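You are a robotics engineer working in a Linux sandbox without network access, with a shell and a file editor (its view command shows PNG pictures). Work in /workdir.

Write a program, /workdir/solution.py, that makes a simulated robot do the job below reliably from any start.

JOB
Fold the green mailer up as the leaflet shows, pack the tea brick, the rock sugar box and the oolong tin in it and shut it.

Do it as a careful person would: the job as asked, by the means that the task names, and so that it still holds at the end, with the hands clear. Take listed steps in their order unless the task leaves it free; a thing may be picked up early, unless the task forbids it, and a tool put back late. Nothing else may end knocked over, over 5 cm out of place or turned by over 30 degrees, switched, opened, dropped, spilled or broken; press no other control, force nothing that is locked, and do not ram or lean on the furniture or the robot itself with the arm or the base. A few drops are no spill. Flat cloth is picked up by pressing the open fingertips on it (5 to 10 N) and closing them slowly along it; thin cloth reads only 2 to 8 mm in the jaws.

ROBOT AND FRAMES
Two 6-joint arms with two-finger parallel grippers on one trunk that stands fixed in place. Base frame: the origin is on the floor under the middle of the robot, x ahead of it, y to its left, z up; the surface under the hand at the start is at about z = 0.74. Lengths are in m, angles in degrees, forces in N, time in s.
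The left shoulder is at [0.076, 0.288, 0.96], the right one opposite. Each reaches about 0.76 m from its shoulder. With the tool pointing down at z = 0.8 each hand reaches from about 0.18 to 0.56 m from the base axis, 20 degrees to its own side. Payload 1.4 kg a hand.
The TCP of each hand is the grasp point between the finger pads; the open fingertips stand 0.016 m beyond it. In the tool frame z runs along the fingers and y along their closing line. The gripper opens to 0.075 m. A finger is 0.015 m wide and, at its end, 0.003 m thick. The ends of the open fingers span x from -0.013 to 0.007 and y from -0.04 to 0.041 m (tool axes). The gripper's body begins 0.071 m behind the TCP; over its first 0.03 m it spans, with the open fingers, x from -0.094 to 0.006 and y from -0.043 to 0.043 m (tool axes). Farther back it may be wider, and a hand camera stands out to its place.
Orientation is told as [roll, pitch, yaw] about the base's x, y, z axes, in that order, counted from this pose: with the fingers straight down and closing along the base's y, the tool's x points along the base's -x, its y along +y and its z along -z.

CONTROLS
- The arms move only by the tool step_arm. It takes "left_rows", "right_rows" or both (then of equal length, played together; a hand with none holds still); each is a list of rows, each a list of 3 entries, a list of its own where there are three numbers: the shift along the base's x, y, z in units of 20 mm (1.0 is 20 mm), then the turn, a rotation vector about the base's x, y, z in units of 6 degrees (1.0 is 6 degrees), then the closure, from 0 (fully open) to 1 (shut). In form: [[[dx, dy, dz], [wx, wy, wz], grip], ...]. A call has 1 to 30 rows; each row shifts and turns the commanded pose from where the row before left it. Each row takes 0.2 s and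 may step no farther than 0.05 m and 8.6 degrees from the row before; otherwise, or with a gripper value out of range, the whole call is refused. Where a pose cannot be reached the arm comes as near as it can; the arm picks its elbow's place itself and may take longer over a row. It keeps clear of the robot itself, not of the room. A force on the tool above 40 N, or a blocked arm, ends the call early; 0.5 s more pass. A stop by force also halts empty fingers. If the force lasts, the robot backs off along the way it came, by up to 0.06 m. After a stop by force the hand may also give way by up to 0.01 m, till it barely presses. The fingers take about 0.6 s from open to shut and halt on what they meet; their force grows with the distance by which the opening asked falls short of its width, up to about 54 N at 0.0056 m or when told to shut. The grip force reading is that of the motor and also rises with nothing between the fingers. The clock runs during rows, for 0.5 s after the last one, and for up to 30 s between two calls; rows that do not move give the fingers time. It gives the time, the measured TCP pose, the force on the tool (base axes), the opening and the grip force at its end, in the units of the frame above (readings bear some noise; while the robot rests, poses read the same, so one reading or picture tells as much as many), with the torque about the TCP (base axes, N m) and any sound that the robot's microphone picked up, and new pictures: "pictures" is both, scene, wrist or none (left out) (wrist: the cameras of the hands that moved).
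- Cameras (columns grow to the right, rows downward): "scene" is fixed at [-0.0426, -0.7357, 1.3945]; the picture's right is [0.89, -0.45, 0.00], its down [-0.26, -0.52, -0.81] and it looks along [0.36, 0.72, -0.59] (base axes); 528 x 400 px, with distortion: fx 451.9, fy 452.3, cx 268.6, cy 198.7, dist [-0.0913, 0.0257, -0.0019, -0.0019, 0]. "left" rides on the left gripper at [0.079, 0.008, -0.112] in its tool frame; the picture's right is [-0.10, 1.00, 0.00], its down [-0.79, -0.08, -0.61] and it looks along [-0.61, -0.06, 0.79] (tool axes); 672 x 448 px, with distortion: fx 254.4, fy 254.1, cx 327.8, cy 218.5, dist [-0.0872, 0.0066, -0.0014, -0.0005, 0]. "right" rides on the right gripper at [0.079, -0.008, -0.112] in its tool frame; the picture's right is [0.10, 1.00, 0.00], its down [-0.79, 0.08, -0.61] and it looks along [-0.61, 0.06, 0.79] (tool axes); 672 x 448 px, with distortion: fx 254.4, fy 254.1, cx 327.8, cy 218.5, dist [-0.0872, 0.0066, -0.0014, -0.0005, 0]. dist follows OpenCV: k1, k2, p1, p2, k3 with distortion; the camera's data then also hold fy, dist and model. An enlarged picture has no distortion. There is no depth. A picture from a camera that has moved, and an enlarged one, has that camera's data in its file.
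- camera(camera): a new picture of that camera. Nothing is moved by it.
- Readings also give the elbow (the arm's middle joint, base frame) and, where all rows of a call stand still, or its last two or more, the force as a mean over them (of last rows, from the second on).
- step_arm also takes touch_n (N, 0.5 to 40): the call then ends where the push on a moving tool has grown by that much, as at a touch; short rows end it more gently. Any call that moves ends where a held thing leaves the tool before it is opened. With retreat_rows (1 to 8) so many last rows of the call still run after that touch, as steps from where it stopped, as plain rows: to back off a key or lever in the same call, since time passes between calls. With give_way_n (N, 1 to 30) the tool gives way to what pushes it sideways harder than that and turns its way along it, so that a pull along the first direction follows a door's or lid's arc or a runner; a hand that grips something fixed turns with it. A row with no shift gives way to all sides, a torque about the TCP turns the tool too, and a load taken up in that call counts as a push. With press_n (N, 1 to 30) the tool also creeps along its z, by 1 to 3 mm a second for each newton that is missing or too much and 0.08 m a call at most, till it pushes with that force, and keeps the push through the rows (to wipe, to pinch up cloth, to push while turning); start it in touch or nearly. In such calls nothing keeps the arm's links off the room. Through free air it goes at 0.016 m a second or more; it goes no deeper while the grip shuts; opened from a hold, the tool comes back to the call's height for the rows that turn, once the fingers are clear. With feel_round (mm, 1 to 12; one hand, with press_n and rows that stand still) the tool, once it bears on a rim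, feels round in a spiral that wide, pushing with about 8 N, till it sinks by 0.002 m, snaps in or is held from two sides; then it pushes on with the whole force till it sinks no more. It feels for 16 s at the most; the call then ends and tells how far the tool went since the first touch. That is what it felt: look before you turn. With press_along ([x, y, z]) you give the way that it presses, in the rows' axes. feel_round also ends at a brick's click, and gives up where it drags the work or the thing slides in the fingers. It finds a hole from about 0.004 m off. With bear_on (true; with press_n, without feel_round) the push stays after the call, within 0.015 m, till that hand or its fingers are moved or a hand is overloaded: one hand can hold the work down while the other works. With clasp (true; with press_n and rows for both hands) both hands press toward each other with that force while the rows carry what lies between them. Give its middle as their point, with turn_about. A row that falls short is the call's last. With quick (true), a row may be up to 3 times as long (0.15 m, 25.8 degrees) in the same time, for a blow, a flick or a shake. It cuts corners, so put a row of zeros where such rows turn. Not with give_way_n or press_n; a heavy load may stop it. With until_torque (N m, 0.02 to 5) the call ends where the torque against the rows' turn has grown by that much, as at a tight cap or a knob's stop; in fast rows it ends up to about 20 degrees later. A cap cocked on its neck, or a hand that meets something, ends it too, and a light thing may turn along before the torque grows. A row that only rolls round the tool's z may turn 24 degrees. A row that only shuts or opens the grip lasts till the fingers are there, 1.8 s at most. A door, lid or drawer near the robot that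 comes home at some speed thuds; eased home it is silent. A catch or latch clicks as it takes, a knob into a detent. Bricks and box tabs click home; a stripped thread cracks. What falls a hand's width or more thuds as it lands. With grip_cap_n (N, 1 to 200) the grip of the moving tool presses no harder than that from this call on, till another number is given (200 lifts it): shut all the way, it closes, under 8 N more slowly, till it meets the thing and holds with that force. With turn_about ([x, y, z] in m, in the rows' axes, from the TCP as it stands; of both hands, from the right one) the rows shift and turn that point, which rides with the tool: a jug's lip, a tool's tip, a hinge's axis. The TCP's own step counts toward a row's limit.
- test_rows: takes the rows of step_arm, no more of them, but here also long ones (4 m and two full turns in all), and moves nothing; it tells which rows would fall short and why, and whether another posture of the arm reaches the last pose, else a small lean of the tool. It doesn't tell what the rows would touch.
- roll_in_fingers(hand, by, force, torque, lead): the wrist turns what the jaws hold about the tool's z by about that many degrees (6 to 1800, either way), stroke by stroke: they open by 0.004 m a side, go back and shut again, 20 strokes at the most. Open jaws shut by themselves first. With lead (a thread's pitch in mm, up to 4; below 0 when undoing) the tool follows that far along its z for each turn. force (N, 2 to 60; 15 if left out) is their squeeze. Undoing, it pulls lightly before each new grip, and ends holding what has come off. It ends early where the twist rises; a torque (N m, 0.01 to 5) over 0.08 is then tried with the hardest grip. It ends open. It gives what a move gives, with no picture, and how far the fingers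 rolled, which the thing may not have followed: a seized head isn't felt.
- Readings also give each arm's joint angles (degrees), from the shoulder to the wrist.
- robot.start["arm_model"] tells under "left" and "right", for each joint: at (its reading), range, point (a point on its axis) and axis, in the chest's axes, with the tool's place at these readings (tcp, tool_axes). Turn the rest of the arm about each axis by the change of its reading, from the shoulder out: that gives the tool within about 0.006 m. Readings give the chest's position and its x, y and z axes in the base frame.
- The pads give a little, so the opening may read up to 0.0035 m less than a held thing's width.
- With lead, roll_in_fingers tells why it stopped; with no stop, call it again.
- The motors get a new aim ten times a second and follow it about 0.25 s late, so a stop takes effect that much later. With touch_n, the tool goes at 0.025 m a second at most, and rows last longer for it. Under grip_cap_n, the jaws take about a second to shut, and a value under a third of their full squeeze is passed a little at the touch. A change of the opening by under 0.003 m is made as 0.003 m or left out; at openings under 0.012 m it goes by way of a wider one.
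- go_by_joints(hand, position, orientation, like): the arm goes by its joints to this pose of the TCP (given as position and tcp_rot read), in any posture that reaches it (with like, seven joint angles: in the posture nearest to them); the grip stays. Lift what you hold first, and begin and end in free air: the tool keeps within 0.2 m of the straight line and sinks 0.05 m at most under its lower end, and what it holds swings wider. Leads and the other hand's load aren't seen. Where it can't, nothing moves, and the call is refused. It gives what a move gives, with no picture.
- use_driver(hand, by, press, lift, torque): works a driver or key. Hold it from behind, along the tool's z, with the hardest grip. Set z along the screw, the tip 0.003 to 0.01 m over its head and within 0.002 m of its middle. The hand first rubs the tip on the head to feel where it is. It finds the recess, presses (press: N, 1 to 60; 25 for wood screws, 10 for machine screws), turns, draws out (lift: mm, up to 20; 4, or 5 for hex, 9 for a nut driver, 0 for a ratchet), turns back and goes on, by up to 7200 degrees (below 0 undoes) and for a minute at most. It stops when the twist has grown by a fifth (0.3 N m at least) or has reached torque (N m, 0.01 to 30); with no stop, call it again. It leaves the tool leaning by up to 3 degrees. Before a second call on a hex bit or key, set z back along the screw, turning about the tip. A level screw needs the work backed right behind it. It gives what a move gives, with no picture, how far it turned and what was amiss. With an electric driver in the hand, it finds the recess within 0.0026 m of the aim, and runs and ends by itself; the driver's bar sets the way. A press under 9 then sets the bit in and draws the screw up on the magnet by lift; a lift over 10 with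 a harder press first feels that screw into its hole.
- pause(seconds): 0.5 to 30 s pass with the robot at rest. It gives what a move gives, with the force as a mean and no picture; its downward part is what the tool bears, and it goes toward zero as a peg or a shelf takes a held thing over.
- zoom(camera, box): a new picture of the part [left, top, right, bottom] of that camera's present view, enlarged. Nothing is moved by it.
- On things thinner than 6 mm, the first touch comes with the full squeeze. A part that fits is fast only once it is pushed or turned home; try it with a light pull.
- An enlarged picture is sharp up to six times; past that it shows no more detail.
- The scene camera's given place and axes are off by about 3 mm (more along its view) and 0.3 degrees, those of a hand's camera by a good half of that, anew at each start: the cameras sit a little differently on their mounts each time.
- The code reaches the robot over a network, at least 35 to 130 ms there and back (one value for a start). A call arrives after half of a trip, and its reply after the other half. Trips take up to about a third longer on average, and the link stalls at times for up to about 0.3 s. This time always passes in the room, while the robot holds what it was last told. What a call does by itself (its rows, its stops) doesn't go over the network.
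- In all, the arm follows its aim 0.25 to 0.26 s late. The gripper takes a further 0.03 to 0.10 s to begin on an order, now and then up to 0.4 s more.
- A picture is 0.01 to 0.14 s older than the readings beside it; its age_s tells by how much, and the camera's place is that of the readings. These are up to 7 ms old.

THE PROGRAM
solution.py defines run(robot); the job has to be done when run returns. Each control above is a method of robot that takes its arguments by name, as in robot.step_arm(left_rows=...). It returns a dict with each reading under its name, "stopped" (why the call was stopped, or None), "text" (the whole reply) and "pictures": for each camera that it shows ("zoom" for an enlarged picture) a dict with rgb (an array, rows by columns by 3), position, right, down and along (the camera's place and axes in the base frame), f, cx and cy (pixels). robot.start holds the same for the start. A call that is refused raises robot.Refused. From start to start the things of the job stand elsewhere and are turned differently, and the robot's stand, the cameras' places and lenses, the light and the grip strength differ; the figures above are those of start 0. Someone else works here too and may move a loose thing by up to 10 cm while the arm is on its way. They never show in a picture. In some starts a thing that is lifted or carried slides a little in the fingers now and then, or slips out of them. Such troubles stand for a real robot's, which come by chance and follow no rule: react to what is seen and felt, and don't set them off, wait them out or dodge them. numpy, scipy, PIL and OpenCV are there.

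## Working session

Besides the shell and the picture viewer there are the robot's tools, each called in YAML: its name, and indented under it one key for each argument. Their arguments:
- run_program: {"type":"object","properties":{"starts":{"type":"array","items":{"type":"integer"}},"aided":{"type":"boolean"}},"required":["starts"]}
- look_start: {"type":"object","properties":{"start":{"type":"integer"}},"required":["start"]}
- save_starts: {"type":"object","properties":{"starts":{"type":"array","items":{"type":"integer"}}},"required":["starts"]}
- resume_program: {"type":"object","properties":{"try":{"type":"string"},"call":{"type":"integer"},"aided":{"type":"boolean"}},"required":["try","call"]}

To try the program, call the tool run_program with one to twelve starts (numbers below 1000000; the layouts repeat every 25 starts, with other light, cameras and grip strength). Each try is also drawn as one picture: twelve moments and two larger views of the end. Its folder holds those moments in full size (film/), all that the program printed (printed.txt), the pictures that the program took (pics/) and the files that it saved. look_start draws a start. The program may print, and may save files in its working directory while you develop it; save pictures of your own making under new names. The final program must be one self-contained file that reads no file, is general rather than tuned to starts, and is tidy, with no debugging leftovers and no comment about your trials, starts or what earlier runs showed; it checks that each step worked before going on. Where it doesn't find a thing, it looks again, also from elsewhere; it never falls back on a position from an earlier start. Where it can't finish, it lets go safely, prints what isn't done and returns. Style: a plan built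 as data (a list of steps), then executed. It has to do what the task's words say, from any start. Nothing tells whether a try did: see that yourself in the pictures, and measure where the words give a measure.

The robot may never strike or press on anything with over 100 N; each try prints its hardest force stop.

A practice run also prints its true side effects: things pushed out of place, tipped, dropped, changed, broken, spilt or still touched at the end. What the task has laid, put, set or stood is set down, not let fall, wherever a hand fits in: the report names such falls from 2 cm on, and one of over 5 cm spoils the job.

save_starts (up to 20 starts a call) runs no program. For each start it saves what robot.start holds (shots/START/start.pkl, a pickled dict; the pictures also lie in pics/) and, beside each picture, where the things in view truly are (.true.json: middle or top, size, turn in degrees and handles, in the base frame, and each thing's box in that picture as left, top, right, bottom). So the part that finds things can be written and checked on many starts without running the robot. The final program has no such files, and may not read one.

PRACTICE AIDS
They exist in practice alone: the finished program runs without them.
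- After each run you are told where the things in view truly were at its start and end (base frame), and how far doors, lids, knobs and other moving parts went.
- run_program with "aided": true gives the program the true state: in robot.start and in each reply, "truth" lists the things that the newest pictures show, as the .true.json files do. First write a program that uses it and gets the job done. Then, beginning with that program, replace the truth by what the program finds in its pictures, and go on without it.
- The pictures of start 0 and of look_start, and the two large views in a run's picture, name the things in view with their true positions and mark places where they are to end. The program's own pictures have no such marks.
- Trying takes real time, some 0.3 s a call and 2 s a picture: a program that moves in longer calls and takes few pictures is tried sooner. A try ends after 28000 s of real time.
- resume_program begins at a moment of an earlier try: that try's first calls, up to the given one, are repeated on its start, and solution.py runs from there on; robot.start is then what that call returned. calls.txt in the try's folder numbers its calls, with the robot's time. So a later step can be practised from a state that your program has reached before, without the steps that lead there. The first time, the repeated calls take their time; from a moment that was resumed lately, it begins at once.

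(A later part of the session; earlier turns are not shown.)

run_program:
  starts: [2,5,9,11,12,16,17,19,21,22,23,24]
  aided: true

```text
start 2: the program ran to its end; ended at 1247 s after 480 calls; force stops 1, the hardest at 40 N; side effects: none; picture: runs/074_start2/film.png
truly, at the start (base frame, m): green mailer middle [0.373, 0.136, 0.741], turned -124.0 degrees; tea brick middle [0.568, -0.159, 0.749], turned -163.0 degrees; green mailer inside top [0.376, 0.134, 0.743], turned -124.0 degrees; rock sugar box middle [0.437, -0.325, 0.75], turned 177.0 degrees; oolong tin middle [0.417, 0.387, 0.75], turned 107.0 degrees; green mailer front wall middle [0.3, 0.185, 0.741], turned to 0.0 degrees (shut 90.0, open 0.0); green mailer right front ear middle [0.233, 0.084, 0.741], turned to -0.0 degrees (shut 90.0, open 0.0); green mailer right outer wall middle [0.302, 0.03, 0.741], turned to -0.0 degrees (shut 90.0, open 0.0); green mailer right inner wall middle [0.266, -0.023, 0.741], turned to 0.0 degrees (shut 90.0, open 0.0); green mailer left front ear middle [0.368, 0.285, 0.741], turned to -0.0 degrees (shut 90.0, open 0.0); green mailer right wall top middle [0.284, 0.003, 0.741], turned to 0.0 degrees (shut 90.0, open 0.0); green mailer back wall middle [0.446, 0.087, 0.741], turned to -0.0 degrees (shut 90.0, open 0.0); green mailer left outer wall middle [0.443, 0.242, 0.741], turned to -0.0 degrees (shut 90.0, open 0.0); green mailer right back ear middle [0.378, -0.012, 0.741], turned to 0.0 degrees (shut 90.0, open 0.0); green mailer left wall top middle [0.461, 0.269, 0.741], turned to 0.0 degrees (shut 90.0, open 0.0); green mailer left back ear middle [0.512, 0.189, 0.741], turned to 0.0 degrees (shut 90.0, open 0.0)
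truly, at the end (base frame, m): green mailer middle [0.432, 0.004, 0.741], turned -86.0 degrees; tea brick middle [0.496, -0.382, 0.749], turned 179.0 degrees; green mailer inside top [0.436, 0.005, 0.743], turned -86.0 degrees; rock sugar box middle [0.395, -0.381, 0.75], turned 179.0 degrees; oolong tin middle [0.417, 0.387, 0.75], turned 107.0 degrees; green mailer left lid wing middle [0.489, 0.117, 0.858], turned to 0.0 degrees (shut 90.0, open 0.0); green mailer left inner wall middle [0.421, 0.19, 0.766], turned to -0.6 degrees (shut 90.0, open 0.0); green mailer tuck flap middle [0.5, 0.009, 0.94], turned to -0.0 degrees (shut 90.0, open 0.0); green mailer left front ear middle [0.393, 0.101, 0.769], turned to 82.6 degrees (shut 90.0, open 0.0); green mailer left wall top middle [0.422, 0.163, 0.749], turned to 27.4 degrees (shut 90.0, open 0.0); green mailer left back ear middle [0.461, 0.109, 0.77], turned to 72.5 degrees (shut 90.0, open 0.0); green mailer left outer wall middle [0.424, 0.132, 0.744], turned to 5.7 degrees (shut 90.0, open 0.0); green mailer lid middle [0.496, 0.008, 0.857], turned to -0.6 degrees (shut 90.0, open 0.0); green mailer right lid wing middle [0.503, -0.1, 0.858], turned to -1.3 degrees (shut 90.0, open 0.0); green mailer right wall top middle [0.438, -0.091, 0.799], turned to 91.3 degrees (shut 90.0, open 0.0); green mailer right outer wall middle [0.439, -0.094, 0.771], turned to 89.5 degrees (shut 90.0, open 0.0)
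truly, parts that move: green mailer front wall turns from 90 (shut) to 0 (open) degrees: 0 at the start, 0 to 157.6 on the way, 89.8 at the end; green mailer right front ear turns from 90 (shut) to 0 (open) degrees: -0 at the start, -66.4 to 153 on the way, 89.5 at the end; green mailer right outer wall turns from 90 (shut) to 0 (open) degrees: -0 at the start, -0 to 90.5 on the way, 89.5 at the end; green mailer right inner wall turns from 90 (shut) to 0 (open) degrees: 0 at the start, 0 to 111.3 on the way, 88 at the end; green mailer left front ear turns from 90 (shut) to 0 (open) degrees: -0 at the start, -66.4 to 158.4 on the way, 82.6 at the end; green mailer right wall top turns from 90 (shut) to 0 (open) degrees: 0 at the start, 0 to 98.5 on the way, 91.3 at the end; green mailer back wall turns from 90 (shut) to 0 (open) degrees: -0 at the start, -0 to 143.7 on the way, 87.9 at the end; green mailer left outer wall turns from 90 (shut) to 0 (open) degrees: -0 at the start, -0 to 7.4 on the way, 5.7 at the end
roll the left side wall over till it clicks: the inner wall sprang back
roll the left side wall over till it clicks: the inner wall sprang back
roll the left side wall over till it clicks: the inner wall sprang back
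FAILED at 15 roll the left side wall over till it clicks
END fr=92 ba=88 LFE=83 LBE=72 LW=6 LT=27 RFE=90 RBE=90 RW=90 RT=91 RI=88 RG=-1

start 5: the program ran to its end; ended at 1250 s after 465 calls; force stops 0; side effects: none; picture: runs/074_start5/film.png
truly, at the start (base frame, m): green mailer middle [0.377, -0.043, 0.741], turned -78.0 degrees; tea brick middle [0.302, -0.269, 0.749], turned 37.0 degrees; green mailer inside top [0.381, -0.043, 0.743], turned -78.0 degrees; rock sugar box middle [0.48, -0.301, 0.75], turned -15.0 degrees; oolong tin middle [0.312, 0.277, 0.75], turned 112.0 degrees; green mailer left outer wall middle [0.351, 0.082, 0.741], turned to -0.0 degrees (shut 90.0, open 0.0); green mailer left wall top middle [0.345, 0.113, 0.741], turned to 0.0 degrees (shut 90.0, open 0.0); green mailer left inner wall middle [0.338, 0.144, 0.741], turned to 0.0 degrees (shut 90.0, open 0.0); green mailer left front ear middle [0.268, 0.058, 0.741], turned to -0.0 degrees (shut 90.0, open 0.0); green mailer right front ear middle [0.317, -0.179, 0.741], turned to -0.0 degrees (shut 90.0, open 0.0); green mailer left back ear middle [0.438, 0.093, 0.741], turned to 0.0 degrees (shut 90.0, open 0.0); green mailer right wall top middle [0.41, -0.2, 0.741], turned to 0.0 degrees (shut 90.0, open 0.0); green mailer right inner wall middle [0.416, -0.231, 0.741], turned to 0.0 degrees (shut 90.0, open 0.0); green mailer right outer wall middle [0.403, -0.168, 0.741], turned to -0.0 degrees (shut 90.0, open 0.0); green mailer front wall middle [0.291, -0.061, 0.741], turned to 0.0 degrees (shut 90.0, open 0.0); green mailer back wall middle [0.464, -0.025, 0.741], turned to -0.0 degrees (shut 90.0, open 0.0)
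truly, at the end (base frame, m): green mailer middle [0.42, 0.003, 0.741], turned -87.0 degrees; tea brick middle [0.493, -0.372, 0.749], turned 0.0 degrees; green mailer inside top [0.424, 0.003, 0.743], turned -87.0 degrees; rock sugar box middle [0.384, -0.373, 0.75], turned 0.0 degrees; oolong tin middle [0.386, 0.372, 0.75], turned -167.0 degrees; green mailer right inner wall middle [0.426, -0.131, 0.794], turned to 73.3 degrees (shut 90.0, open 0.0); green mailer right lid wing middle [0.525, -0.101, 0.851], turned to -1.4 degrees (shut 90.0, open 0.0); green mailer right wall top middle [0.427, -0.149, 0.77], turned to 34.5 degrees (shut 90.0, open 0.0); green mailer right front ear middle [0.39, -0.094, 0.771], turned to 90.8 degrees (shut 90.0, open 0.0); green mailer right outer wall middle [0.426, -0.122, 0.754], turned to 26.1 degrees (shut 90.0, open 0.0); green mailer right back ear middle [0.468, -0.089, 0.776], turned to 92.3 degrees (shut 90.0, open 0.0); green mailer left inner wall middle [0.411, 0.194, 0.742], turned to -0.0 degrees (shut 90.0, open 0.0); green mailer left lid wing middle [0.514, 0.115, 0.851], turned to 0.1 degrees (shut 90.0, open 0.0); green mailer left wall top middle [0.413, 0.162, 0.742], turned to -0.0 degrees (shut 90.0, open 0.0); green mailer left front ear middle [0.38, 0.099, 0.771], turned to 81.9 degrees (shut 90.0, open 0.0); green mailer tuck flap middle [0.548, 0.008, 0.927], turned to -0.0 degrees (shut 90.0, open 0.0)
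truly, parts that move: green mailer left outer wall turns from 90 (shut) to 0 (open) degrees: -0 at the start, -0 to 1.4 on the way, 0.2 at the end; green mailer left wall top turns from 90 (shut) to 0 (open) degrees: 0 at the start, 0 to 0 on the way, -0 at the end; green mailer left inner wall turns from 90 (shut) to 0 (open) degrees: 0 at the start, 0 to 0 on the way, -0 at the end; green mailer left front ear turns from 90 (shut) to 0 (open) degrees: -0 at the start, -73.1 to 157.7 on the way, 81.9 at the end; green mailer right front ear turns from 90 (shut) to 0 (open) degrees: -0 at the start, -73.1 to 155.6 on the way, 90.8 at the end; green mailer left back ear turns from 90 (shut) to 0 (open) degrees: 0 at the start, -15.4 to 140.7 on the way, 64.8 at the end; green mailer right wall top turns from 90 (shut) to 0 (open) degrees: 0 at the start, 0 to 61.5 on the way, 34.5 at the end; green mailer right inner wall turns from 90 (shut) to 0 (open) degrees: 0 at the start, 0 to 128.8 on the way, 73.3 at the end
roll the right side wall over till it clicks: the inner wall sprang back
roll the right side wall over till it clicks: the inner wall sprang back
roll the right side wall over till it clicks: the inner wall sprang back
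FAILED at 14 roll the right side wall over till it clicks
END fr=87 ba=70 LFE=82 LBE=65 RFE=91 RBE=92 RW=26 RT=34 RI=73 RG=-1

start 9: the program ran to its end; ended at 1401 s after 570 calls; force stops 0; side effects: none; picture: runs/074_start9/film.png
truly, at the start (base frame, m): green mailer middle [0.407, -0.121, 0.741], turned 46.0 degrees; tea brick middle [0.253, -0.483, 0.749], turned 114.0 degrees; green mailer inside top [0.404, -0.119, 0.743], turned 46.0 degrees; rock sugar box middle [0.342, -0.539, 0.75], turned -129.0 degrees; oolong tin middle [0.388, 0.177, 0.75], turned 48.0 degrees; green mailer left inner wall middle [0.274, -0.26, 0.741], turned to 0.0 degrees (shut 90.0, open 0.0); green mailer left wall top middle [0.296, -0.237, 0.741], turned to 0.0 degrees (shut 90.0, open 0.0); green mailer left outer wall middle [0.319, -0.213, 0.741], turned to -0.0 degrees (shut 90.0, open 0.0); green mailer left front ear middle [0.386, -0.269, 0.741], turned to -0.0 degrees (shut 90.0, open 0.0); green mailer left back ear middle [0.261, -0.149, 0.741], turned to 0.0 degrees (shut 90.0, open 0.0); green mailer front wall middle [0.47, -0.182, 0.741], turned to 0.0 degrees (shut 90.0, open 0.0); green mailer left lid wing middle [0.205, -0.078, 0.741], turned to 0.0 degrees (shut 90.0, open 0.0); green mailer right lid wing middle [0.355, 0.078, 0.741], turned to 0.0 degrees (shut 90.0, open 0.0); green mailer back wall middle [0.343, -0.06, 0.741], turned to -0.0 degrees (shut 90.0, open 0.0); green mailer tuck flap middle [0.221, 0.057, 0.741], turned to -0.0 degrees (shut 90.0, open 0.0); green mailer lid middle [0.281, -0.001, 0.741], turned to -0.0 degrees (shut 90.0, open 0.0)
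truly, at the end (base frame, m): green mailer right wall top middle [0.429, -0.109, 0.799], turned to 91.6 degrees (shut 90.0, open 0.0); green mailer left wall top middle [0.419, 0.082, 0.799], turned to 93.9 degrees (shut 90.0, open 0.0); green mailer right outer wall middle [0.43, -0.112, 0.771], turned to 89.5 degrees (shut 90.0, open 0.0); green mailer right lid wing middle [0.429, -0.101, 0.776], turned to 88.9 degrees (shut 90.0, open 0.0); green mailer right inner wall middle [0.429, -0.105, 0.771], turned to 87.7 degrees (shut 90.0, open 0.0); green mailer left outer wall middle [0.418, 0.085, 0.771], turned to 89.5 degrees (shut 90.0, open 0.0); green mailer left lid wing middle [0.419, 0.074, 0.776], turned to 88.9 degrees (shut 90.0, open 0.0); green mailer left inner wall middle [0.419, 0.078, 0.771], turned to 85.4 degrees (shut 90.0, open 0.0); green mailer lid middle [0.424, -0.013, 0.797], turned to 91.1 degrees (shut 90.0, open 0.0); green mailer front wall middle [0.365, -0.017, 0.77], turned to 89.2 degrees (shut 90.0, open 0.0)
truly, parts that move: green mailer left inner wall turns from 90 (shut) to 0 (open) degrees: 0 at the start, 0 to 103.3 on the way, 85.4 at the end; green mailer left wall top turns from 90 (shut) to 0 (open) degrees: 0 at the start, 0 to 98.8 on the way, 93.9 at the end; green mailer left outer wall turns from 90 (shut) to 0 (open) degrees: -0 at the start, -0 to 90.4 on the way, 89.5 at the end; green mailer left front ear turns from 90 (shut) to 0 (open) degrees: -0 at the start, -64 to 157.2 on the way, 89.5 at the end; green mailer left back ear turns from 90 (shut) to 0 (open) degrees: 0 at the start, -17.4 to 144.6 on the way, 89.5 at the end; green mailer front wall turns from 90 (shut) to 0 (open) degrees: 0 at the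 start, 0 to 156.9 on the way, 89.2 at the end; green mailer left lid wing turns from 90 (shut) to 0 (open) degrees: 0 at the start, -1.3 to 93.5 on the way, 88.9 at the end; green mailer right lid wing turns from 90 (shut) to 0 (open) degrees: 0 at the start, -2.9 to 92.2 on the way, 88.9 at the end
END fr=89 ba=91 li=91 fl=88 LFE=90 LBE=90 LW=90 LT=94 LI=85 LG=89 RFE=90 RBE=90 RW=90 RT=92 RI=88 RG=89

start 11: the program ran to its end; ended at 1520 s after 643 calls; force stops 0; side effects: none; picture: runs/074_start11/film.png
truly, at the start (base frame, m): green mailer middle [0.522, 0.044, 0.741], turned 131.0 degrees; tea brick middle [0.416, -0.421, 0.749], turned -141.0 degrees; green mailer inside top [0.519, 0.041, 0.743], turned 131.0 degrees; rock sugar box middle [0.409, -0.306, 0.75], turned 76.0 degrees; oolong tin middle [0.494, 0.278, 0.75], turned -25.0 degrees; green mailer right back ear middle [0.377, 0.078, 0.741], turned to 0.0 degrees (shut 90.0, open 0.0); green mailer right lid wing middle [0.319, 0.01, 0.741], turned to 0.0 degrees (shut 90.0, open 0.0); green mailer tuck flap middle [0.329, -0.126, 0.741], turned to -0.0 degrees (shut 90.0, open 0.0); green mailer right wall top middle [0.417, 0.164, 0.741], turned to 0.0 degrees (shut 90.0, open 0.0); green mailer right inner wall middle [0.396, 0.188, 0.741], turned to 0.0 degrees (shut 90.0, open 0.0); green mailer right outer wall middle [0.438, 0.14, 0.741], turned to -0.0 degrees (shut 90.0, open 0.0); green mailer left lid wing middle [0.462, -0.153, 0.741], turned to 0.0 degrees (shut 90.0, open 0.0); green mailer back wall middle [0.456, -0.014, 0.741], turned to -0.0 degrees (shut 90.0, open 0.0); green mailer lid middle [0.391, -0.071, 0.741], turned to -0.0 degrees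 (shut 90.0, open 0.0); green mailer right front ear middle [0.508, 0.192, 0.741], turned to -0.0 degrees (shut 90.0, open 0.0); green mailer left back ear middle [0.537, -0.104, 0.741], turned to 0.0 degrees (shut 90.0, open 0.0)
truly, at the end (base frame, m): green mailer left wall top middle [0.408, 0.113, 0.799], turned to 93.2 degrees (shut 90.0, open 0.0); green mailer right wall top middle [0.424, -0.077, 0.799], turned to 91.8 degrees (shut 90.0, open 0.0); green mailer left outer wall middle [0.408, 0.116, 0.771], turned to 89.5 degrees (shut 90.0, open 0.0); green mailer left lid wing middle [0.409, 0.105, 0.776], turned to 88.9 degrees (shut 90.0, open 0.0); green mailer left inner wall middle [0.409, 0.109, 0.771], turned to 86.1 degrees (shut 90.0, open 0.0); green mailer right outer wall middle [0.424, -0.08, 0.771], turned to 89.5 degrees (shut 90.0, open 0.0); green mailer right lid wing middle [0.423, -0.069, 0.776], turned to 88.9 degrees (shut 90.0, open 0.0); green mailer right inner wall middle [0.423, -0.073, 0.771], turned to 87.5 degrees (shut 90.0, open 0.0); green mailer lid middle [0.416, 0.018, 0.797], turned to 91.2 degrees (shut 90.0, open 0.0); green mailer front wall middle [0.357, 0.013, 0.77], turned to 89.3 degrees (shut 90.0, open 0.0)
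truly, parts that move: green mailer right back ear turns from 90 (shut) to 0 (open) degrees: 0 at the start, -20.9 to 146.5 on the way, 89.5 at the end; green mailer right lid wing turns from 90 (shut) to 0 (open) degrees: 0 at the start, -3.8 to 92.4 on the way, 88.9 at the end; green mailer tuck flap turns from 90 (shut) to 0 (open) degrees: -0 at the start, -3.5 to 116.3 on the way, 88.3 at the end; green mailer right wall top turns from 90 (shut) to 0 (open) degrees: 0 at the start, -0.1 to 97.7 on the way, 91.8 at the end; green mailer right inner wall turns from 90 (shut) to 0 (open) degrees: 0 at the start, 0 to 110.3 on the way, 87.5 at the end; green mailer right outer wall turns from 90 (shut) to 0 (open) degrees: -0 at the start, -0 to 90.5 on the way, 89.5 at the end; green mailer left lid wing turns from 90 (shut) to 0 (open) degrees: 0 at the start, -0.8 to 93.7 on the way, 88.9 at the end; green mailer back wall turns from 90 (shut) to 0 (open) degrees: -0 at the start, -0.1 to 144 on the way, 91.3 at the end
set aside what is in the way: the rock sugar box isn't in the jaws
set aside what is in the way: the arm stopped: stopped in row 10 (left hand): the held thing left the tool; the commanded pose is now the measured one
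pack the tea brick: the arm stopped: stopped in row 20 (right hand): the held thing left the tool; the commanded pose is now the measured one
END fr=89 ba=91 li=91 fl=88 LFE=90 LBE=90 LW=90 LT=93 LI=86 LG=89 RFE=90 RBE=90 RW=90 RT=92 RI=88 RG=89

start 12: the program ran to its end; ended at 1385 s after 563 calls; force stops 0; side effects: none; picture: runs/074_start12/film.png
truly, at the start (base frame, m): green mailer middle [0.436, -0.062, 0.741], turned -20.0 degrees; tea brick middle [0.296, -0.271, 0.749], turned 143.0 degrees; green mailer inside top [0.437, -0.059, 0.743], turned -20.0 degrees; rock sugar box middle [0.453, -0.312, 0.75], turned -87.0 degrees; oolong tin middle [0.36, 0.334, 0.75], turned -117.0 degrees; green mailer left back ear middle [0.351, 0.06, 0.741], turned to 0.0 degrees (shut 90.0, open 0.0); green mailer left lid wing middle [0.393, 0.14, 0.741], turned to 0.0 degrees (shut 90.0, open 0.0); green mailer left wall top middle [0.286, -0.009, 0.741], turned to 0.0 degrees (shut 90.0, open 0.0); green mailer left outer wall middle [0.316, -0.019, 0.741], turned to -0.0 degrees (shut 90.0, open 0.0); green mailer left inner wall middle [0.256, 0.002, 0.741], turned to 0.0 degrees (shut 90.0, open 0.0); green mailer left front ear middle [0.293, -0.103, 0.741], turned to -0.0 degrees (shut 90.0, open 0.0); green mailer back wall middle [0.466, 0.021, 0.741], turned to -0.0 degrees (shut 90.0, open 0.0); green mailer lid middle [0.495, 0.102, 0.741], turned to -0.0 degrees (shut 90.0, open 0.0); green mailer front wall middle [0.407, -0.145, 0.741], turned to 0.0 degrees (shut 90.0, open 0.0); green mailer tuck flap middle [0.523, 0.18, 0.741], turned to -0.0 degrees (shut 90.0, open 0.0); green mailer right front ear middle [0.521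, -0.185, 0.741], turned to -0.0 degrees (shut 90.0, open 0.0)
truly, at the end (base frame, m): green mailer left wall top middle [0.429, 0.092, 0.799], turned to 93.4 degrees (shut 90.0, open 0.0); green mailer right wall top middle [0.437, -0.098, 0.799], turned to 91.7 degrees (shut 90.0, open 0.0); green mailer left outer wall middle [0.428, 0.096, 0.771], turned to 89.5 degrees (shut 90.0, open 0.0); green mailer left lid wing middle [0.429, 0.085, 0.776], turned to 88.9 degrees (shut 90.0, open 0.0); green mailer left inner wall middle [0.429, 0.089, 0.771], turned to 85.9 degrees (shut 90.0, open 0.0); green mailer right outer wall middle [0.437, -0.101, 0.771], turned to 89.5 degrees (shut 90.0, open 0.0); green mailer right lid wing middle [0.437, -0.09, 0.776], turned to 88.9 degrees (shut 90.0, open 0.0); green mailer right inner wall middle [0.437, -0.094, 0.771], turned to 87.6 degrees (shut 90.0, open 0.0); green mailer lid middle [0.433, -0.003, 0.797], turned to 91.2 degrees (shut 90.0, open 0.0); green mailer front wall middle [0.374, -0.005, 0.77], turned to 89.2 degrees (shut 90.0, open 0.0)
truly, parts that move: green mailer left back ear turns from 90 (shut) to 0 (open) degrees: 0 at the start, -23.5 to 145.1 on the way, 89.5 at the end; green mailer left lid wing turns from 90 (shut) to 0 (open) degrees: 0 at the start, -1.6 to 93.6 on the way, 88.9 at the end; green mailer left wall top turns from 90 (shut) to 0 (open) degrees: 0 at the start, 0 to 98.6 on the way, 93.4 at the end; green mailer left outer wall turns from 90 (shut) to 0 (open) degrees: -0 at the start, -0 to 90.4 on the way, 89.5 at the end; green mailer left inner wall turns from 90 (shut) to 0 (open) degrees: 0 at the start, 0 to 109.4 on the way, 85.9 at the end; green mailer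 left front ear turns from 90 (shut) to 0 (open) degrees: -0 at the start, -73.3 to 159.9 on the way, 89.5 at the end; green mailer back wall turns from 90 (shut) to 0 (open) degrees: -0 at the start, -0.7 to 144.9 on the way, 91.3 at the end; green mailer lid turns from 90 (shut) to 0 (open) degrees: -0 at the start, -6.6 to 91.2 on the way, 91.2 at the end
END fr=89 ba=91 li=91 fl=88 LFE=90 LBE=90 LW=90 LT=93 LI=86 LG=89 RFE=90 RBE=90 RW=90 RT=92 RI=88 RG=89

start 16: the program ran to its end; ended at 1367 s after 557 calls; force stops 0; side effects: none; picture: runs/074_start16/film.png
truly, at the start (base frame, m): green mailer middle [0.442, -0.153, 0.741], turned 155.0 degrees; tea brick middle [0.26, -0.452, 0.749], turned 82.0 degrees; green mailer inside top [0.441, -0.157, 0.743], turned 155.0 degrees; rock sugar box middle [0.539, -0.464, 0.75], turned -132.0 degrees; oolong tin middle [0.409, 0.247, 0.75], turned -137.0 degrees; green mailer right inner wall middle [0.268, -0.073, 0.741], turned to 0.0 degrees (shut 90.0, open 0.0); green mailer right wall top middle [0.297, -0.086, 0.741], turned to 0.0 degrees (shut 90.0, open 0.0); green mailer right front ear middle [0.369, -0.024, 0.741], turned to -0.0 degrees (shut 90.0, open 0.0); green mailer right outer wall middle [0.327, -0.1, 0.741], turned to -0.0 degrees (shut 90.0, open 0.0); green mailer right lid wing middle [0.271, -0.268, 0.741], turned to 0.0 degrees (shut 90.0, open 0.0); green mailer lid middle [0.369, -0.312, 0.741], turned to -0.0 degrees (shut 90.0, open 0.0); green mailer right back ear middle [0.296, -0.181, 0.741], turned to 0.0 degrees (shut 90.0, open 0.0); green mailer tuck flap middle [0.335, -0.387, 0.741], turned to -0.0 degrees (shut 90.0, open 0.0); green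 mailer back wall middle [0.406, -0.233, 0.741], turned to -0.0 degrees (shut 90.0, open 0.0); green mailer front wall middle [0.479, -0.074, 0.741], turned to 0.0 degrees (shut 90.0, open 0.0); green mailer left lid wing middle [0.467, -0.358, 0.741], turned to 0.0 degrees (shut 90.0, open 0.0)
truly, at the end (base frame, m): green mailer left wall top middle [0.413, 0.108, 0.799], turned to 93.6 degrees (shut 90.0, open 0.0); green mailer right wall top middle [0.426, -0.082, 0.799], turned to 91.8 degrees (shut 90.0, open 0.0); green mailer left outer wall middle [0.413, 0.111, 0.771], turned to 89.5 degrees (shut 90.0, open 0.0); green mailer left lid wing middle [0.414, 0.1, 0.776], turned to 88.9 degrees (shut 90.0, open 0.0); green mailer left inner wall middle [0.413, 0.104, 0.771], turned to 85.7 degrees (shut 90.0, open 0.0); green mailer right outer wall middle [0.426, -0.086, 0.771], turned to 89.5 degrees (shut 90.0, open 0.0); green mailer right lid wing middle [0.425, -0.075, 0.776], turned to 88.9 degrees (shut 90.0, open 0.0); green mailer right inner wall middle [0.425, -0.079, 0.771], turned to 87.5 degrees (shut 90.0, open 0.0); green mailer lid middle [0.42, 0.013, 0.797], turned to 91.2 degrees (shut 90.0, open 0.0); green mailer front wall middle [0.36, 0.009, 0.77], turned to 89.2 degrees (shut 90.0, open 0.0); leaflet middle [0.787, -0.214, 0.873], turned -90.0 degrees
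truly, parts that move: green mailer right inner wall turns from 90 (shut) to 0 (open) degrees: 0 at the start, 0 to 110 on the way, 87.5 at the end; green mailer right wall top turns from 90 (shut) to 0 (open) degrees: 0 at the start, 0 to 98 on the way, 91.8 at the end; green mailer right front ear turns from 90 (shut) to 0 (open) degrees: -0 at the start, -72.7 to 153.2 on the way, 89.5 at the end; green mailer right outer wall turns from 90 (shut) to 0 (open) degrees: -0 at the start, -0 to 90.5 on the way, 89.5 at the end; green mailer right lid wing turns from 90 (shut) to 0 (open) degrees: 0 at the start, -3.6 to 91.4 on the way, 88.9 at the end; green mailer lid turns from 90 (shut) to 0 (open) degrees: -0 at the start, -3.7 to 91.2 on the way, 91.2 at the end; green mailer right back ear turns from 90 (shut) to 0 (open) degrees: 0 at the start, -16 to 145.4 on the way, 89.5 at the end; green mailer tuck flap turns from 90 (shut) to 0 (open) degrees: -0 at the start, -4.1 to 117.2 on the way, 88.4 at the end
END fr=89 ba=91 li=91 fl=88 LFE=90 LBE=90 LW=90 LT=94 LI=86 LG=89 RFE=90 RBE=90 RW=90 RT=92 RI=88 RG=89

start 17: the program ran to its end; ended at 1315 s after 538 calls; force stops 0; side effects: none; picture: runs/074_start17/film.png
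truly, at the start (base frame, m): green mailer middle [0.404, -0.038, 0.741], turned -138.0 degrees; tea brick middle [0.32, -0.328, 0.749], turned 63.0 degrees; green mailer inside top [0.406, -0.041, 0.743], turned -138.0 degrees; rock sugar box middle [0.447, -0.344, 0.75], turned 16.0 degrees; oolong tin middle [0.413, 0.443, 0.75], turned -146.0 degrees; green mailer front wall middle [0.344, 0.026, 0.741], turned to 0.0 degrees (shut 90.0, open 0.0); green mailer right front ear middle [0.256, -0.056, 0.741], turned to -0.0 degrees (shut 90.0, open 0.0); green mailer right back ear middle [0.373, -0.184, 0.741], turned to 0.0 degrees (shut 90.0, open 0.0); green mailer right inner wall middle [0.262, -0.168, 0.741], turned to 0.0 degrees (shut 90.0, open 0.0); green mailer right wall top middle [0.286, -0.146, 0.741], turned to 0.0 degrees (shut 90.0, open 0.0); green mailer right outer wall middle [0.31, -0.124, 0.741], turned to -0.0 degrees (shut 90.0, open 0.0); green mailer right lid wing middle [0.442, -0.241, 0.741], turned to 0.0 degrees (shut 90.0, open 0.0); green mailer left front ear middle [0.434, 0.107, 0.741], turned to -0.0 degrees (shut 90.0, open 0.0); green mailer back wall middle [0.463, -0.103, 0.741], turned to -0.0 degrees (shut 90.0, open 0.0); green mailer lid middle [0.521, -0.167, 0.741], turned to -0.0 degrees (shut 90.0, open 0.0); green mailer left outer wall middle [0.498, 0.048, 0.741], turned to -0.0 degrees (shut 90.0, open 0.0)
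truly, at the end (base frame, m): green mailer left wall top middle [0.403, 0.108, 0.799], turned to 93.5 degrees (shut 90.0, open 0.0); green mailer right wall top middle [0.416, -0.082, 0.799], turned to 92.2 degrees (shut 90.0, open 0.0); green mailer left outer wall middle [0.403, 0.111, 0.771], turned to 89.5 degrees (shut 90.0, open 0.0); green mailer left lid wing middle [0.403, 0.1, 0.776], turned to 88.9 degrees (shut 90.0, open 0.0); green mailer left inner wall middle [0.403, 0.104, 0.771], turned to 85.8 degrees (shut 90.0, open 0.0); green mailer right outer wall middle [0.416, -0.086, 0.771], turned to 89.5 degrees (shut 90.0, open 0.0); green mailer right lid wing middle [0.416, -0.075, 0.776], turned to 88.9 degrees (shut 90.0, open 0.0); green mailer right inner wall middle [0.416, -0.078, 0.771], turned to 87.1 degrees (shut 90.0, open 0.0); green mailer lid middle [0.41, 0.013, 0.797], turned to 91.2 degrees (shut 90.0, open 0.0); green mailer front wall middle [0.35, 0.009, 0.77], turned to 89.2 degrees (shut 90.0, open 0.0)
truly, parts that move: green mailer front wall turns from 90 (shut) to 0 (open) degrees: 0 at the start, 0 to 159.7 on the way, 89.2 at the end; green mailer right front ear turns from 90 (shut) to 0 (open) degrees: -0 at the start, -73.4 to 152.6 on the way, 89.5 at the end; green mailer right back ear turns from 90 (shut) to 0 (open) degrees: 0 at the start, -14.8 to 142 on the way, 89.5 at the end; green mailer right inner wall turns from 90 (shut) to 0 (open) degrees: 0 at the start, 0 to 110.7 on the way, 87.1 at the end; green mailer right wall top turns from 90 (shut) to 0 (open) degrees: 0 at the start, 0 to 97.8 on the way, 92.2 at the end; green mailer right outer wall turns from 90 (shut) to 0 (open) degrees: -0 at the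 start, -0 to 90.5 on the way, 89.5 at the end; green mailer right lid wing turns from 90 (shut) to 0 (open) degrees: 0 at the start, -3.4 to 91.2 on the way, 88.9 at the end; green mailer left front ear turns from 90 (shut) to 0 (open) degrees: -0 at the start, -73.4 to 157.4 on the way, 89.5 at the end
pack the oolong tin: the arm stopped: stopped in row 1 (left hand): the held thing left the tool; the commanded pose is now the measured one
END fr=89 ba=91 li=91 fl=88 LFE=90 LBE=90 LW=90 LT=94 LI=86 LG=89 RFE=90 RBE=90 RW=90 RT=92 RI=87 RG=89

start 19: the program ran to its end; ended at 1311 s after 533 calls; force stops 0; side effects: none; picture: runs/074_start19/film.png
truly, at the start (base frame, m): green mailer middle [0.47, 0.036, 0.741], turned -160.0 degrees; tea brick middle [0.388, -0.351, 0.749], turned 93.0 degrees; green mailer inside top [0.471, 0.032, 0.743], turned -160.0 degrees; rock sugar box middle [0.477, -0.402, 0.75], turned -62.0 degrees; oolong tin middle [0.354, 0.263, 0.75], turned -151.0 degrees; green mailer right front ear middle [0.327, 0.076, 0.741], turned to -0.0 degrees (shut 90.0, open 0.0); green mailer right lid wing middle [0.427, -0.166, 0.741], turned to 0.0 degrees (shut 90.0, open 0.0); green mailer right outer wall middle [0.35, -0.007, 0.741], turned to -0.0 degrees (shut 90.0, open 0.0); green mailer right back ear middle [0.385, -0.087, 0.741], turned to 0.0 degrees (shut 90.0, open 0.0); green mailer right wall top middle [0.319, -0.018, 0.741], turned to 0.0 degrees (shut 90.0, open 0.0); green mailer front wall middle [0.44, 0.118, 0.741], turned to 0.0 degrees (shut 90.0, open 0.0); green mailer right inner wall middle [0.289, -0.029, 0.741], turned to 0.0 degrees (shut 90.0, open 0.0); green mailer lid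 middle [0.529, -0.129, 0.741], turned to -0.0 degrees (shut 90.0, open 0.0); green mailer back wall middle [0.5, -0.047, 0.741], turned to -0.0 degrees (shut 90.0, open 0.0); green mailer tuck flap middle [0.557, -0.207, 0.741], turned to -0.0 degrees (shut 90.0, open 0.0); green mailer left front ear middle [0.555, 0.158, 0.741], turned to -0.0 degrees (shut 90.0, open 0.0)
truly, at the end (base frame, m): green mailer left wall top middle [0.43, 0.105, 0.799], turned to 93.7 degrees (shut 90.0, open 0.0); green mailer right wall top middle [0.441, -0.085, 0.799], turned to 92.5 degrees (shut 90.0, open 0.0); green mailer left outer wall middle [0.43, 0.109, 0.771], turned to 89.5 degrees (shut 90.0, open 0.0); green mailer left lid wing middle [0.43, 0.097, 0.776], turned to 88.9 degrees (shut 90.0, open 0.0); green mailer left inner wall middle [0.43, 0.101, 0.771], turned to 85.6 degrees (shut 90.0, open 0.0); green mailer right outer wall middle [0.441, -0.088, 0.771], turned to 89.5 degrees (shut 90.0, open 0.0); green mailer right lid wing middle [0.44, -0.077, 0.776], turned to 88.9 degrees (shut 90.0, open 0.0); green mailer right inner wall middle [0.44, -0.081, 0.771], turned to 86.8 degrees (shut 90.0, open 0.0); green mailer lid middle [0.436, 0.01, 0.797], turned to 91.0 degrees (shut 90.0, open 0.0); green mailer front wall middle [0.376, 0.007, 0.77], turned to 89.1 degrees (shut 90.0, open 0.0)
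truly, parts that move: green mailer right front ear turns from 90 (shut) to 0 (open) degrees: -0 at the start, -75.8 to 155.1 on the way, 89.5 at the end; green mailer right lid wing turns from 90 (shut) to 0 (open) degrees: 0 at the start, -0.7 to 94.2 on the way, 88.9 at the end; green mailer right outer wall turns from 90 (shut) to 0 (open) degrees: -0 at the start, -0 to 90.5 on the way, 89.5 at the end; green mailer right back ear turns from 90 (shut) to 0 (open) degrees: 0 at the start, -20.1 to 150.4 on the way, 89.5 at the end; green mailer right wall top turns from 90 (shut) to 0 (open) degrees: 0 at the start, 0 to 98.5 on the way, 92.5 at the end; green mailer front wall turns from 90 (shut) to 0 (open) degrees: 0 at the start, 0 to 160.4 on the way, 89.1 at the end; green mailer right inner wall turns from 90 (shut) to 0 (open) degrees: 0 at the start, 0 to 110.8 on the way, 86.8 at the end; green mailer lid turns from 90 (shut) to 0 (open) degrees: -0 at the start, -6 to 91 on the way, 91 at the end
END fr=89 ba=91 li=91 fl=89 LFE=90 LBE=90 LW=90 LT=94 LI=86 LG=89 RFE=90 RBE=90 RW=90 RT=92 RI=87 RG=89

start 21: the program ran to its end; ended at 1362 s after 594 calls; force stops 1, the hardest at 40 N; side effects: none; picture: runs/074_start21/film.png
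truly, at the start (base frame, m): green mailer middle [0.492, -0.07, 0.741], turned 2.0 degrees; tea brick middle [0.368, -0.311, 0.749], turned -57.0 degrees; green mailer inside top [0.492, -0.066, 0.743], turned 2.0 degrees; rock sugar box middle [0.5, -0.269, 0.75], turned 40.0 degrees; oolong tin middle [0.342, 0.217, 0.75], turned -101.0 degrees; green mailer left back ear middle [0.369, 0.013, 0.741], turned to 0.0 degrees (shut 90.0, open 0.0); green mailer left lid wing middle [0.379, 0.102, 0.741], turned to 0.0 degrees (shut 90.0, open 0.0); green mailer left inner wall middle [0.301, -0.075, 0.741], turned to 0.0 degrees (shut 90.0, open 0.0); green mailer left wall top middle [0.333, -0.075, 0.741], turned to 0.0 degrees (shut 90.0, open 0.0); green mailer left outer wall middle [0.365, -0.074, 0.741], turned to -0.0 degrees (shut 90.0, open 0.0); green mailer left front ear middle [0.374, -0.16, 0.741], turned to -0.0 degrees (shut 90.0, open 0.0); green mailer back wall middle [0.49, 0.018, 0.741], turned to -0.0 degrees (shut 90.0, open 0.0); green mailer front wall middle [0.495, -0.158, 0.741], turned to 0.0 degrees (shut 90.0, open 0.0); green mailer lid middle [0.488, 0.104, 0.741], turned to -0.0 degrees (shut 90.0, open 0.0); green mailer tuck flap middle [0.486, 0.187, 0.741], turned to -0.0 degrees (shut 90.0, open 0.0); green mailer right front ear middle [0.616, -0.154, 0.741], turned to -0.0 degrees (shut 90.0, open 0.0)
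truly, at the end (base frame, m): green mailer left wall top middle [0.429, 0.084, 0.799], turned to 93.2 degrees (shut 90.0, open 0.0); green mailer right wall top middle [0.434, -0.107, 0.799], turned to 91.5 degrees (shut 90.0, open 0.0); green mailer left outer wall middle [0.429, 0.087, 0.771], turned to 89.5 degrees (shut 90.0, open 0.0); green mailer left lid wing middle [0.429, 0.076, 0.776], turned to 88.9 degrees (shut 90.0, open 0.0); green mailer left inner wall middle [0.429, 0.08, 0.771], turned to 86.1 degrees (shut 90.0, open 0.0); green mailer right outer wall middle [0.434, -0.11, 0.771], turned to 89.5 degrees (shut 90.0, open 0.0); green mailer right lid wing middle [0.434, -0.099, 0.776], turned to 88.9 degrees (shut 90.0, open 0.0); green mailer right inner wall middle [0.434, -0.103, 0.771], turned to 87.8 degrees (shut 90.0, open 0.0); green mailer lid middle [0.432, -0.012, 0.797], turned to 91.2 degrees (shut 90.0, open 0.0); green mailer front wall middle [0.372, -0.013, 0.77], turned to 89.3 degrees (shut 90.0, open 0.0)
truly, parts that move: green mailer left back ear turns from 90 (shut) to 0 (open) degrees: 0 at the start, -13.2 to 144.3 on the way, 89.5 at the end; green mailer left lid wing turns from 90 (shut) to 0 (open) degrees: 0 at the start, -2.6 to 92.5 on the way, 88.9 at the end; green mailer left inner wall turns from 90 (shut) to 0 (open) degrees: 0 at the start, 0 to 109.6 on the way, 86.1 at the end; green mailer left wall top turns from 90 (shut) to 0 (open) degrees: 0 at the start, 0 to 98.3 on the way, 93.2 at the end; green mailer left outer wall turns from 90 (shut) to 0 (open) degrees: -0 at the start, -0 to 90.5 on the way, 89.5 at the end; green mailer left front ear turns from 90 (shut) to 0 (open) degrees: -0 at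 the start, -76 to 159.3 on the way, 89.5 at the end; green mailer back wall turns from 90 (shut) to 0 (open) degrees: -0 at the start, -0.1 to 141.1 on the way, 91.3 at the end; green mailer front wall turns from 90 (shut) to 0 (open) degrees: 0 at the start, 0 to 160.5 on the way, 89.3 at the end
tuck the flap in: the arm stopped: stopped in row 2 (left hand): the force on the tool passed its limit at 40 N (the readings are from after the stop); the commanded pose is now the measured one
END fr=89 ba=91 li=91 fl=88 LFE=90 LBE=90 LW=90 LT=93 LI=86 LG=89 RFE=90 RBE=90 RW=90 RT=92 RI=88 RG=89

start 22: the program ran to its end; ended at 1269 s after 507 calls; force stops 1, the hardest at 40 N; side effects: none; picture: runs/074_start22/film.png
truly, at the start (base frame, m): green mailer middle [0.46, 0.082, 0.741], turned -33.0 degrees; tea brick middle [0.331, -0.412, 0.749], turned -42.0 degrees; green mailer inside top [0.462, 0.085, 0.743], turned -33.0 degrees; rock sugar box middle [0.46, -0.351, 0.75], turned -151.0 degrees; oolong tin middle [0.333, 0.331, 0.75], turned 96.0 degrees; green mailer left front ear middle [0.311, 0.074, 0.741], turned to -0.0 degrees (shut 90.0, open 0.0); green mailer left outer wall middle [0.352, 0.151, 0.741], turned to -0.0 degrees (shut 90.0, open 0.0); green mailer left wall top middle [0.325, 0.168, 0.741], turned to 0.0 degrees (shut 90.0, open 0.0); green mailer left inner wall middle [0.298, 0.185, 0.741], turned to 0.0 degrees (shut 90.0, open 0.0); green mailer front wall middle [0.412, 0.008, 0.741], turned to 0.0 degrees (shut 90.0, open 0.0); green mailer left back ear middle [0.404, 0.22, 0.741], turned to 0.0 degrees (shut 90.0, open 0.0); green mailer back wall middle [0.507, 0.156, 0.741], turned to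 -0.0 degrees (shut 90.0, open 0.0); green mailer right front ear middle [0.515, -0.056, 0.741], turned to -0.0 degrees (shut 90.0, open 0.0); green mailer left lid wing middle [0.463, 0.288, 0.741], turned to 0.0 degrees (shut 90.0, open 0.0); green mailer right outer wall middle [0.567, 0.013, 0.741], turned to -0.0 degrees (shut 90.0, open 0.0); green mailer lid middle [0.554, 0.229, 0.741], turned to -0.0 degrees (shut 90.0, open 0.0)
truly, at the end (base frame, m): green mailer left wall top middle [0.42, 0.11, 0.799], turned to 93.6 degrees (shut 90.0, open 0.0); green mailer right wall top middle [0.448, -0.079, 0.799], turned to 92.5 degrees (shut 90.0, open 0.0); green mailer left outer wall middle [0.419, 0.113, 0.771], turned to 89.5 degrees (shut 90.0, open 0.0); green mailer left lid wing middle [0.421, 0.102, 0.776], turned to 88.9 degrees (shut 90.0, open 0.0); green mailer left inner wall middle [0.421, 0.106, 0.771], turned to 85.7 degrees (shut 90.0, open 0.0); green mailer right outer wall middle [0.448, -0.082, 0.771], turned to 89.5 degrees (shut 90.0, open 0.0); green mailer right lid wing middle [0.447, -0.071, 0.776], turned to 88.9 degrees (shut 90.0, open 0.0); green mailer right inner wall middle [0.447, -0.075, 0.771], turned to 86.8 degrees (shut 90.0, open 0.0); green mailer lid middle [0.434, 0.016, 0.797], turned to 91.1 degrees (shut 90.0, open 0.0); green mailer front wall middle [0.375, 0.007, 0.77], turned to 89.2 degrees (shut 90.0, open 0.0)
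truly, parts that move: green mailer left front ear turns from 90 (shut) to 0 (open) degrees: -0 at the start, -71.2 to 158.2 on the way, 89.5 at the end; green mailer left outer wall turns from 90 (shut) to 0 (open) degrees: -0 at the start, -0 to 90.4 on the way, 89.5 at the end; green mailer left wall top turns from 90 (shut) to 0 (open) degrees: 0 at the start, 0 to 98.4 on the way, 93.6 at the end; green mailer left inner wall turns from 90 (shut) to 0 (open) degrees: 0 at the start, 0 to 105.1 on the way, 85.7 at the end; green mailer front wall turns from 90 (shut) to 0 (open) degrees: 0 at the start, 0 to 159 on the way, 89.2 at the end; green mailer left back ear turns from 90 (shut) to 0 (open) degrees: 0 at the start, -17.2 to 142.1 on the way, 89.5 at the end; green mailer back wall turns from 90 (shut) to 0 (open) degrees: -0 at the start, -0 to 142.8 on the way, 91.3 at the end; green mailer right front ear turns from 90 (shut) to 0 (open) degrees: -0 at the start, -71.2 to 150.6 on the way, 89.5 at the end
END fr=89 ba=91 li=91 fl=89 LFE=90 LBE=90 LW=90 LT=94 LI=86 LG=89 RFE=90 RBE=90 RW=90 RT=92 RI=87 RG=89

start 23: the program ran to its end; ended at 1374 s after 562 calls; force stops 0; side effects: none; picture: runs/074_start23/film.png
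truly, at the start (base frame, m): green mailer middle [0.543, -0.089, 0.741], turned 94.0 degrees; tea brick middle [0.528, -0.39, 0.749], turned 16.0 degrees; green mailer inside top [0.539, -0.089, 0.743], turned 94.0 degrees; rock sugar box middle [0.425, -0.316, 0.75], turned -23.0 degrees; oolong tin middle [0.487, 0.207, 0.75], turned 97.0 degrees; green mailer left lid wing middle [0.375, -0.209, 0.741], turned to 0.0 degrees (shut 90.0, open 0.0); green mailer right lid wing middle [0.36, 0.007, 0.741], turned to 0.0 degrees (shut 90.0, open 0.0); green mailer left back ear middle [0.465, -0.216, 0.741], turned to 0.0 degrees (shut 90.0, open 0.0); green mailer tuck flap middle [0.286, -0.107, 0.741], turned to -0.0 degrees (shut 90.0, open 0.0); green mailer lid middle [0.369, -0.101, 0.741], turned to -0.0 degrees (shut 90.0, open 0.0); green mailer right back ear middle [0.448, 0.026, 0.741], turned to 0.0 degrees (shut 90.0, open 0.0); green mailer back wall middle [0.455, -0.095, 0.741], turned to -0.0 degrees (shut 90.0, open 0.0); green mailer left wall top middle [0.554, -0.248, 0.741], turned to 0.0 degrees (shut 90.0, open 0.0); green mailer left outer wall middle [0.552, -0.216, 0.741], turned to -0.0 degrees (shut 90.0, open 0.0); green mailer left inner wall middle [0.557, -0.28, 0.741], turned to 0.0 degrees (shut 90.0, open 0.0); green mailer right outer wall middle [0.534, 0.038, 0.741], turned to -0.0 degrees (shut 90.0, open 0.0)
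truly, at the end (base frame, m): green mailer left wall top middle [0.422, 0.11, 0.799], turned to 93.7 degrees (shut 90.0, open 0.0); green mailer right wall top middle [0.442, -0.079, 0.799], turned to 92.4 degrees (shut 90.0, open 0.0); green mailer left outer wall middle [0.422, 0.114, 0.771], turned to 89.5 degrees (shut 90.0, open 0.0); green mailer left lid wing middle [0.423, 0.103, 0.776], turned to 88.9 degrees (shut 90.0, open 0.0); green mailer left inner wall middle [0.423, 0.107, 0.771], turned to 85.6 degrees (shut 90.0, open 0.0); green mailer right outer wall middle [0.442, -0.082, 0.771], turned to 89.5 degrees (shut 90.0, open 0.0); green mailer right lid wing middle [0.441, -0.071, 0.776], turned to 88.9 degrees (shut 90.0, open 0.0); green mailer right inner wall middle [0.441, -0.075, 0.771], turned to 86.9 degrees (shut 90.0, open 0.0); green mailer lid middle [0.432, 0.016, 0.797], turned to 91.2 degrees (shut 90.0, open 0.0); green mailer front wall middle [0.373, 0.01, 0.77], turned to 89.3 degrees (shut 90.0, open 0.0)
truly, parts that move: green mailer left lid wing turns from 90 (shut) to 0 (open) degrees: 0 at the start, -0.7 to 93.5 on the way, 88.9 at the end; green mailer right lid wing turns from 90 (shut) to 0 (open) degrees: 0 at the start, -2.9 to 93 on the way, 88.9 at the end; green mailer left back ear turns from 90 (shut) to 0 (open) degrees: 0 at the start, -10.2 to 144.1 on the way, 89.5 at the end; green mailer tuck flap turns from 90 (shut) to 0 (open) degrees: -0 at the start, -5 to 121.7 on the way, 88.4 at the end; green mailer lid turns from 90 (shut) to 0 (open) degrees: -0 at the start, -6.7 to 91.2 on the way, 91.2 at the end; green mailer right back ear turns from 90 (shut) to 0 (open) degrees: 0 at the start, -26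 to 148.2 on the way, 89.5 at the end; green mailer back wall turns from 90 (shut) to 0 (open) degrees: -0 at the start, -0 to 145.8 on the way, 91.3 at the end; green mailer left wall top turns from 90 (shut) to 0 (open) degrees: 0 at the start, 0 to 99.1 on the way, 93.7 at the end
END fr=89 ba=91 li=91 fl=88 LFE=90 LBE=90 LW=90 LT=94 LI=86 LG=89 RFE=90 RBE=90 RW=90 RT=92 RI=87 RG=89

start 24: the program ran to its end; ended at 1133 s after 488 calls; force stops 1, the hardest at 40 N; side effects: none; picture: runs/074_start24/film.png
truly, at the start (base frame, m): green mailer middle [0.373, -0.167, 0.741], turned -84.0 degrees; tea brick middle [0.636, -0.333, 0.749], turned 62.0 degrees; green mailer inside top [0.377, -0.167, 0.743], turned -84.0 degrees; rock sugar box middle [0.321, -0.464, 0.75], turned -94.0 degrees; oolong tin middle [0.36, 0.15, 0.75], turned -103.0 degrees; green mailer left front ear middle [0.275, -0.056, 0.741], turned to -0.0 degrees (shut 90.0, open 0.0); green mailer left wall top middle [0.357, -0.008, 0.741], turned to 0.0 degrees (shut 90.0, open 0.0); green mailer left outer wall middle [0.361, -0.041, 0.741], turned to -0.0 degrees (shut 90.0, open 0.0); green mailer left inner wall middle [0.354, 0.023, 0.741], turned to 0.0 degrees (shut 90.0, open 0.0); green mailer front wall middle [0.286, -0.176, 0.741], turned to 0.0 degrees (shut 90.0, open 0.0); green mailer right front ear middle [0.299, -0.297, 0.741], turned to -0.0 degrees (shut 90.0, open 0.0); green mailer left back ear middle [0.448, -0.038, 0.741], turned to 0.0 degrees (shut 90.0, open 0.0); green mailer right outer wall middle [0.386, -0.294, 0.741], turned to -0.0 degrees (shut 90.0, open 0.0); green mailer right wall top middle [0.389, -0.327, 0.741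], turned to 0.0 degrees (shut 90.0, open 0.0); green mailer right inner wall middle [0.393, -0.358, 0.741], turned to 0.0 degrees (shut 90.0, open 0.0); green mailer back wall middle [0.461, -0.159, 0.741], turned to -0.0 degrees (shut 90.0, open 0.0)
truly, at the end (base frame, m): green mailer middle [0.425, 0.008, 0.741], turned -89.0 degrees; tea brick middle [0.431, -0.042, 0.752], turned 2.0 degrees; green mailer inside top [0.429, 0.008, 0.743], turned -89.0 degrees; rock sugar box middle [0.321, -0.464, 0.75], turned -94.0 degrees; oolong tin middle [0.38, 0.381, 0.75], turned 5.0 degrees; green mailer left lid wing middle [0.484, 0.117, 0.858], turned to 0.0 degrees (shut 90.0, open 0.0); green mailer right lid wing middle [0.489, -0.099, 0.858], turned to -1.3 degrees (shut 90.0, open 0.0); green mailer left wall top middle [0.423, 0.103, 0.799], turned to 93.7 degrees (shut 90.0, open 0.0); green mailer right wall top middle [0.427, -0.087, 0.799], turned to 92.0 degrees (shut 90.0, open 0.0); green mailer left outer wall middle [0.423, 0.106, 0.771], turned to 89.5 degrees (shut 90.0, open 0.0); green mailer right outer wall middle [0.427, -0.091, 0.771], turned to 89.5 degrees (shut 90.0, open 0.0); green mailer left inner wall middle [0.423, 0.099, 0.771], turned to 85.6 degrees (shut 90.0, open 0.0); green mailer right inner wall middle [0.427, -0.083, 0.771], turned to 87.3 degrees (shut 90.0, open 0.0); green mailer tuck flap middle [0.487, 0.009, 0.94], turned to -0.0 degrees (shut 90.0, open 0.0); green mailer lid middle [0.486, 0.009, 0.857], turned to -0.5 degrees (shut 90.0, open 0.0); green mailer front wall middle [0.366, 0.007, 0.77], turned to 89.8 degrees (shut 90.0, open 0.0)
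truly, parts that move: green mailer left front ear turns from 90 (shut) to 0 (open) degrees: -0 at the start, -60 to 154.7 on the way, 89.5 at the end; green mailer left wall top turns from 90 (shut) to 0 (open) degrees: 0 at the start, 0 to 98.3 on the way, 93.7 at the end; green mailer left outer wall turns from 90 (shut) to 0 (open) degrees: -0 at the start, -0 to 90.5 on the way, 89.5 at the end; green mailer left inner wall turns from 90 (shut) to 0 (open) degrees: 0 at the start, 0 to 107.3 on the way, 85.6 at the end; green mailer front wall turns from 90 (shut) to 0 (open) degrees: 0 at the start, 0 to 155.5 on the way, 89.8 at the end; green mailer right front ear turns from 90 (shut) to 0 (open) degrees: -0 at the start, -60 to 155.9 on the way, 89.5 at the end; green mailer left back ear turns from 90 (shut) to 0 (open) degrees: 0 at the start, -17.8 to 143 on the way, 89.5 at the end; green mailer right outer wall turns from 90 (shut) to 0 (open) degrees: -0 at the start, -0 to 90.5 on the way, 89.5 at the end
pack the tea brick: the tea brick doesn't lie well in the box
pack the tea brick: the tea brick doesn't lie well in the box
pack the tea brick: the tea brick doesn't lie well in the box
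FAILED at 17 pack the tea brick
END fr=90 ba=89 LFE=90 LBE=90 LW=90 LT=94 LI=86 RFE=90 RBE=90 RW=90 RT=92 RI=87 RG=-1
```

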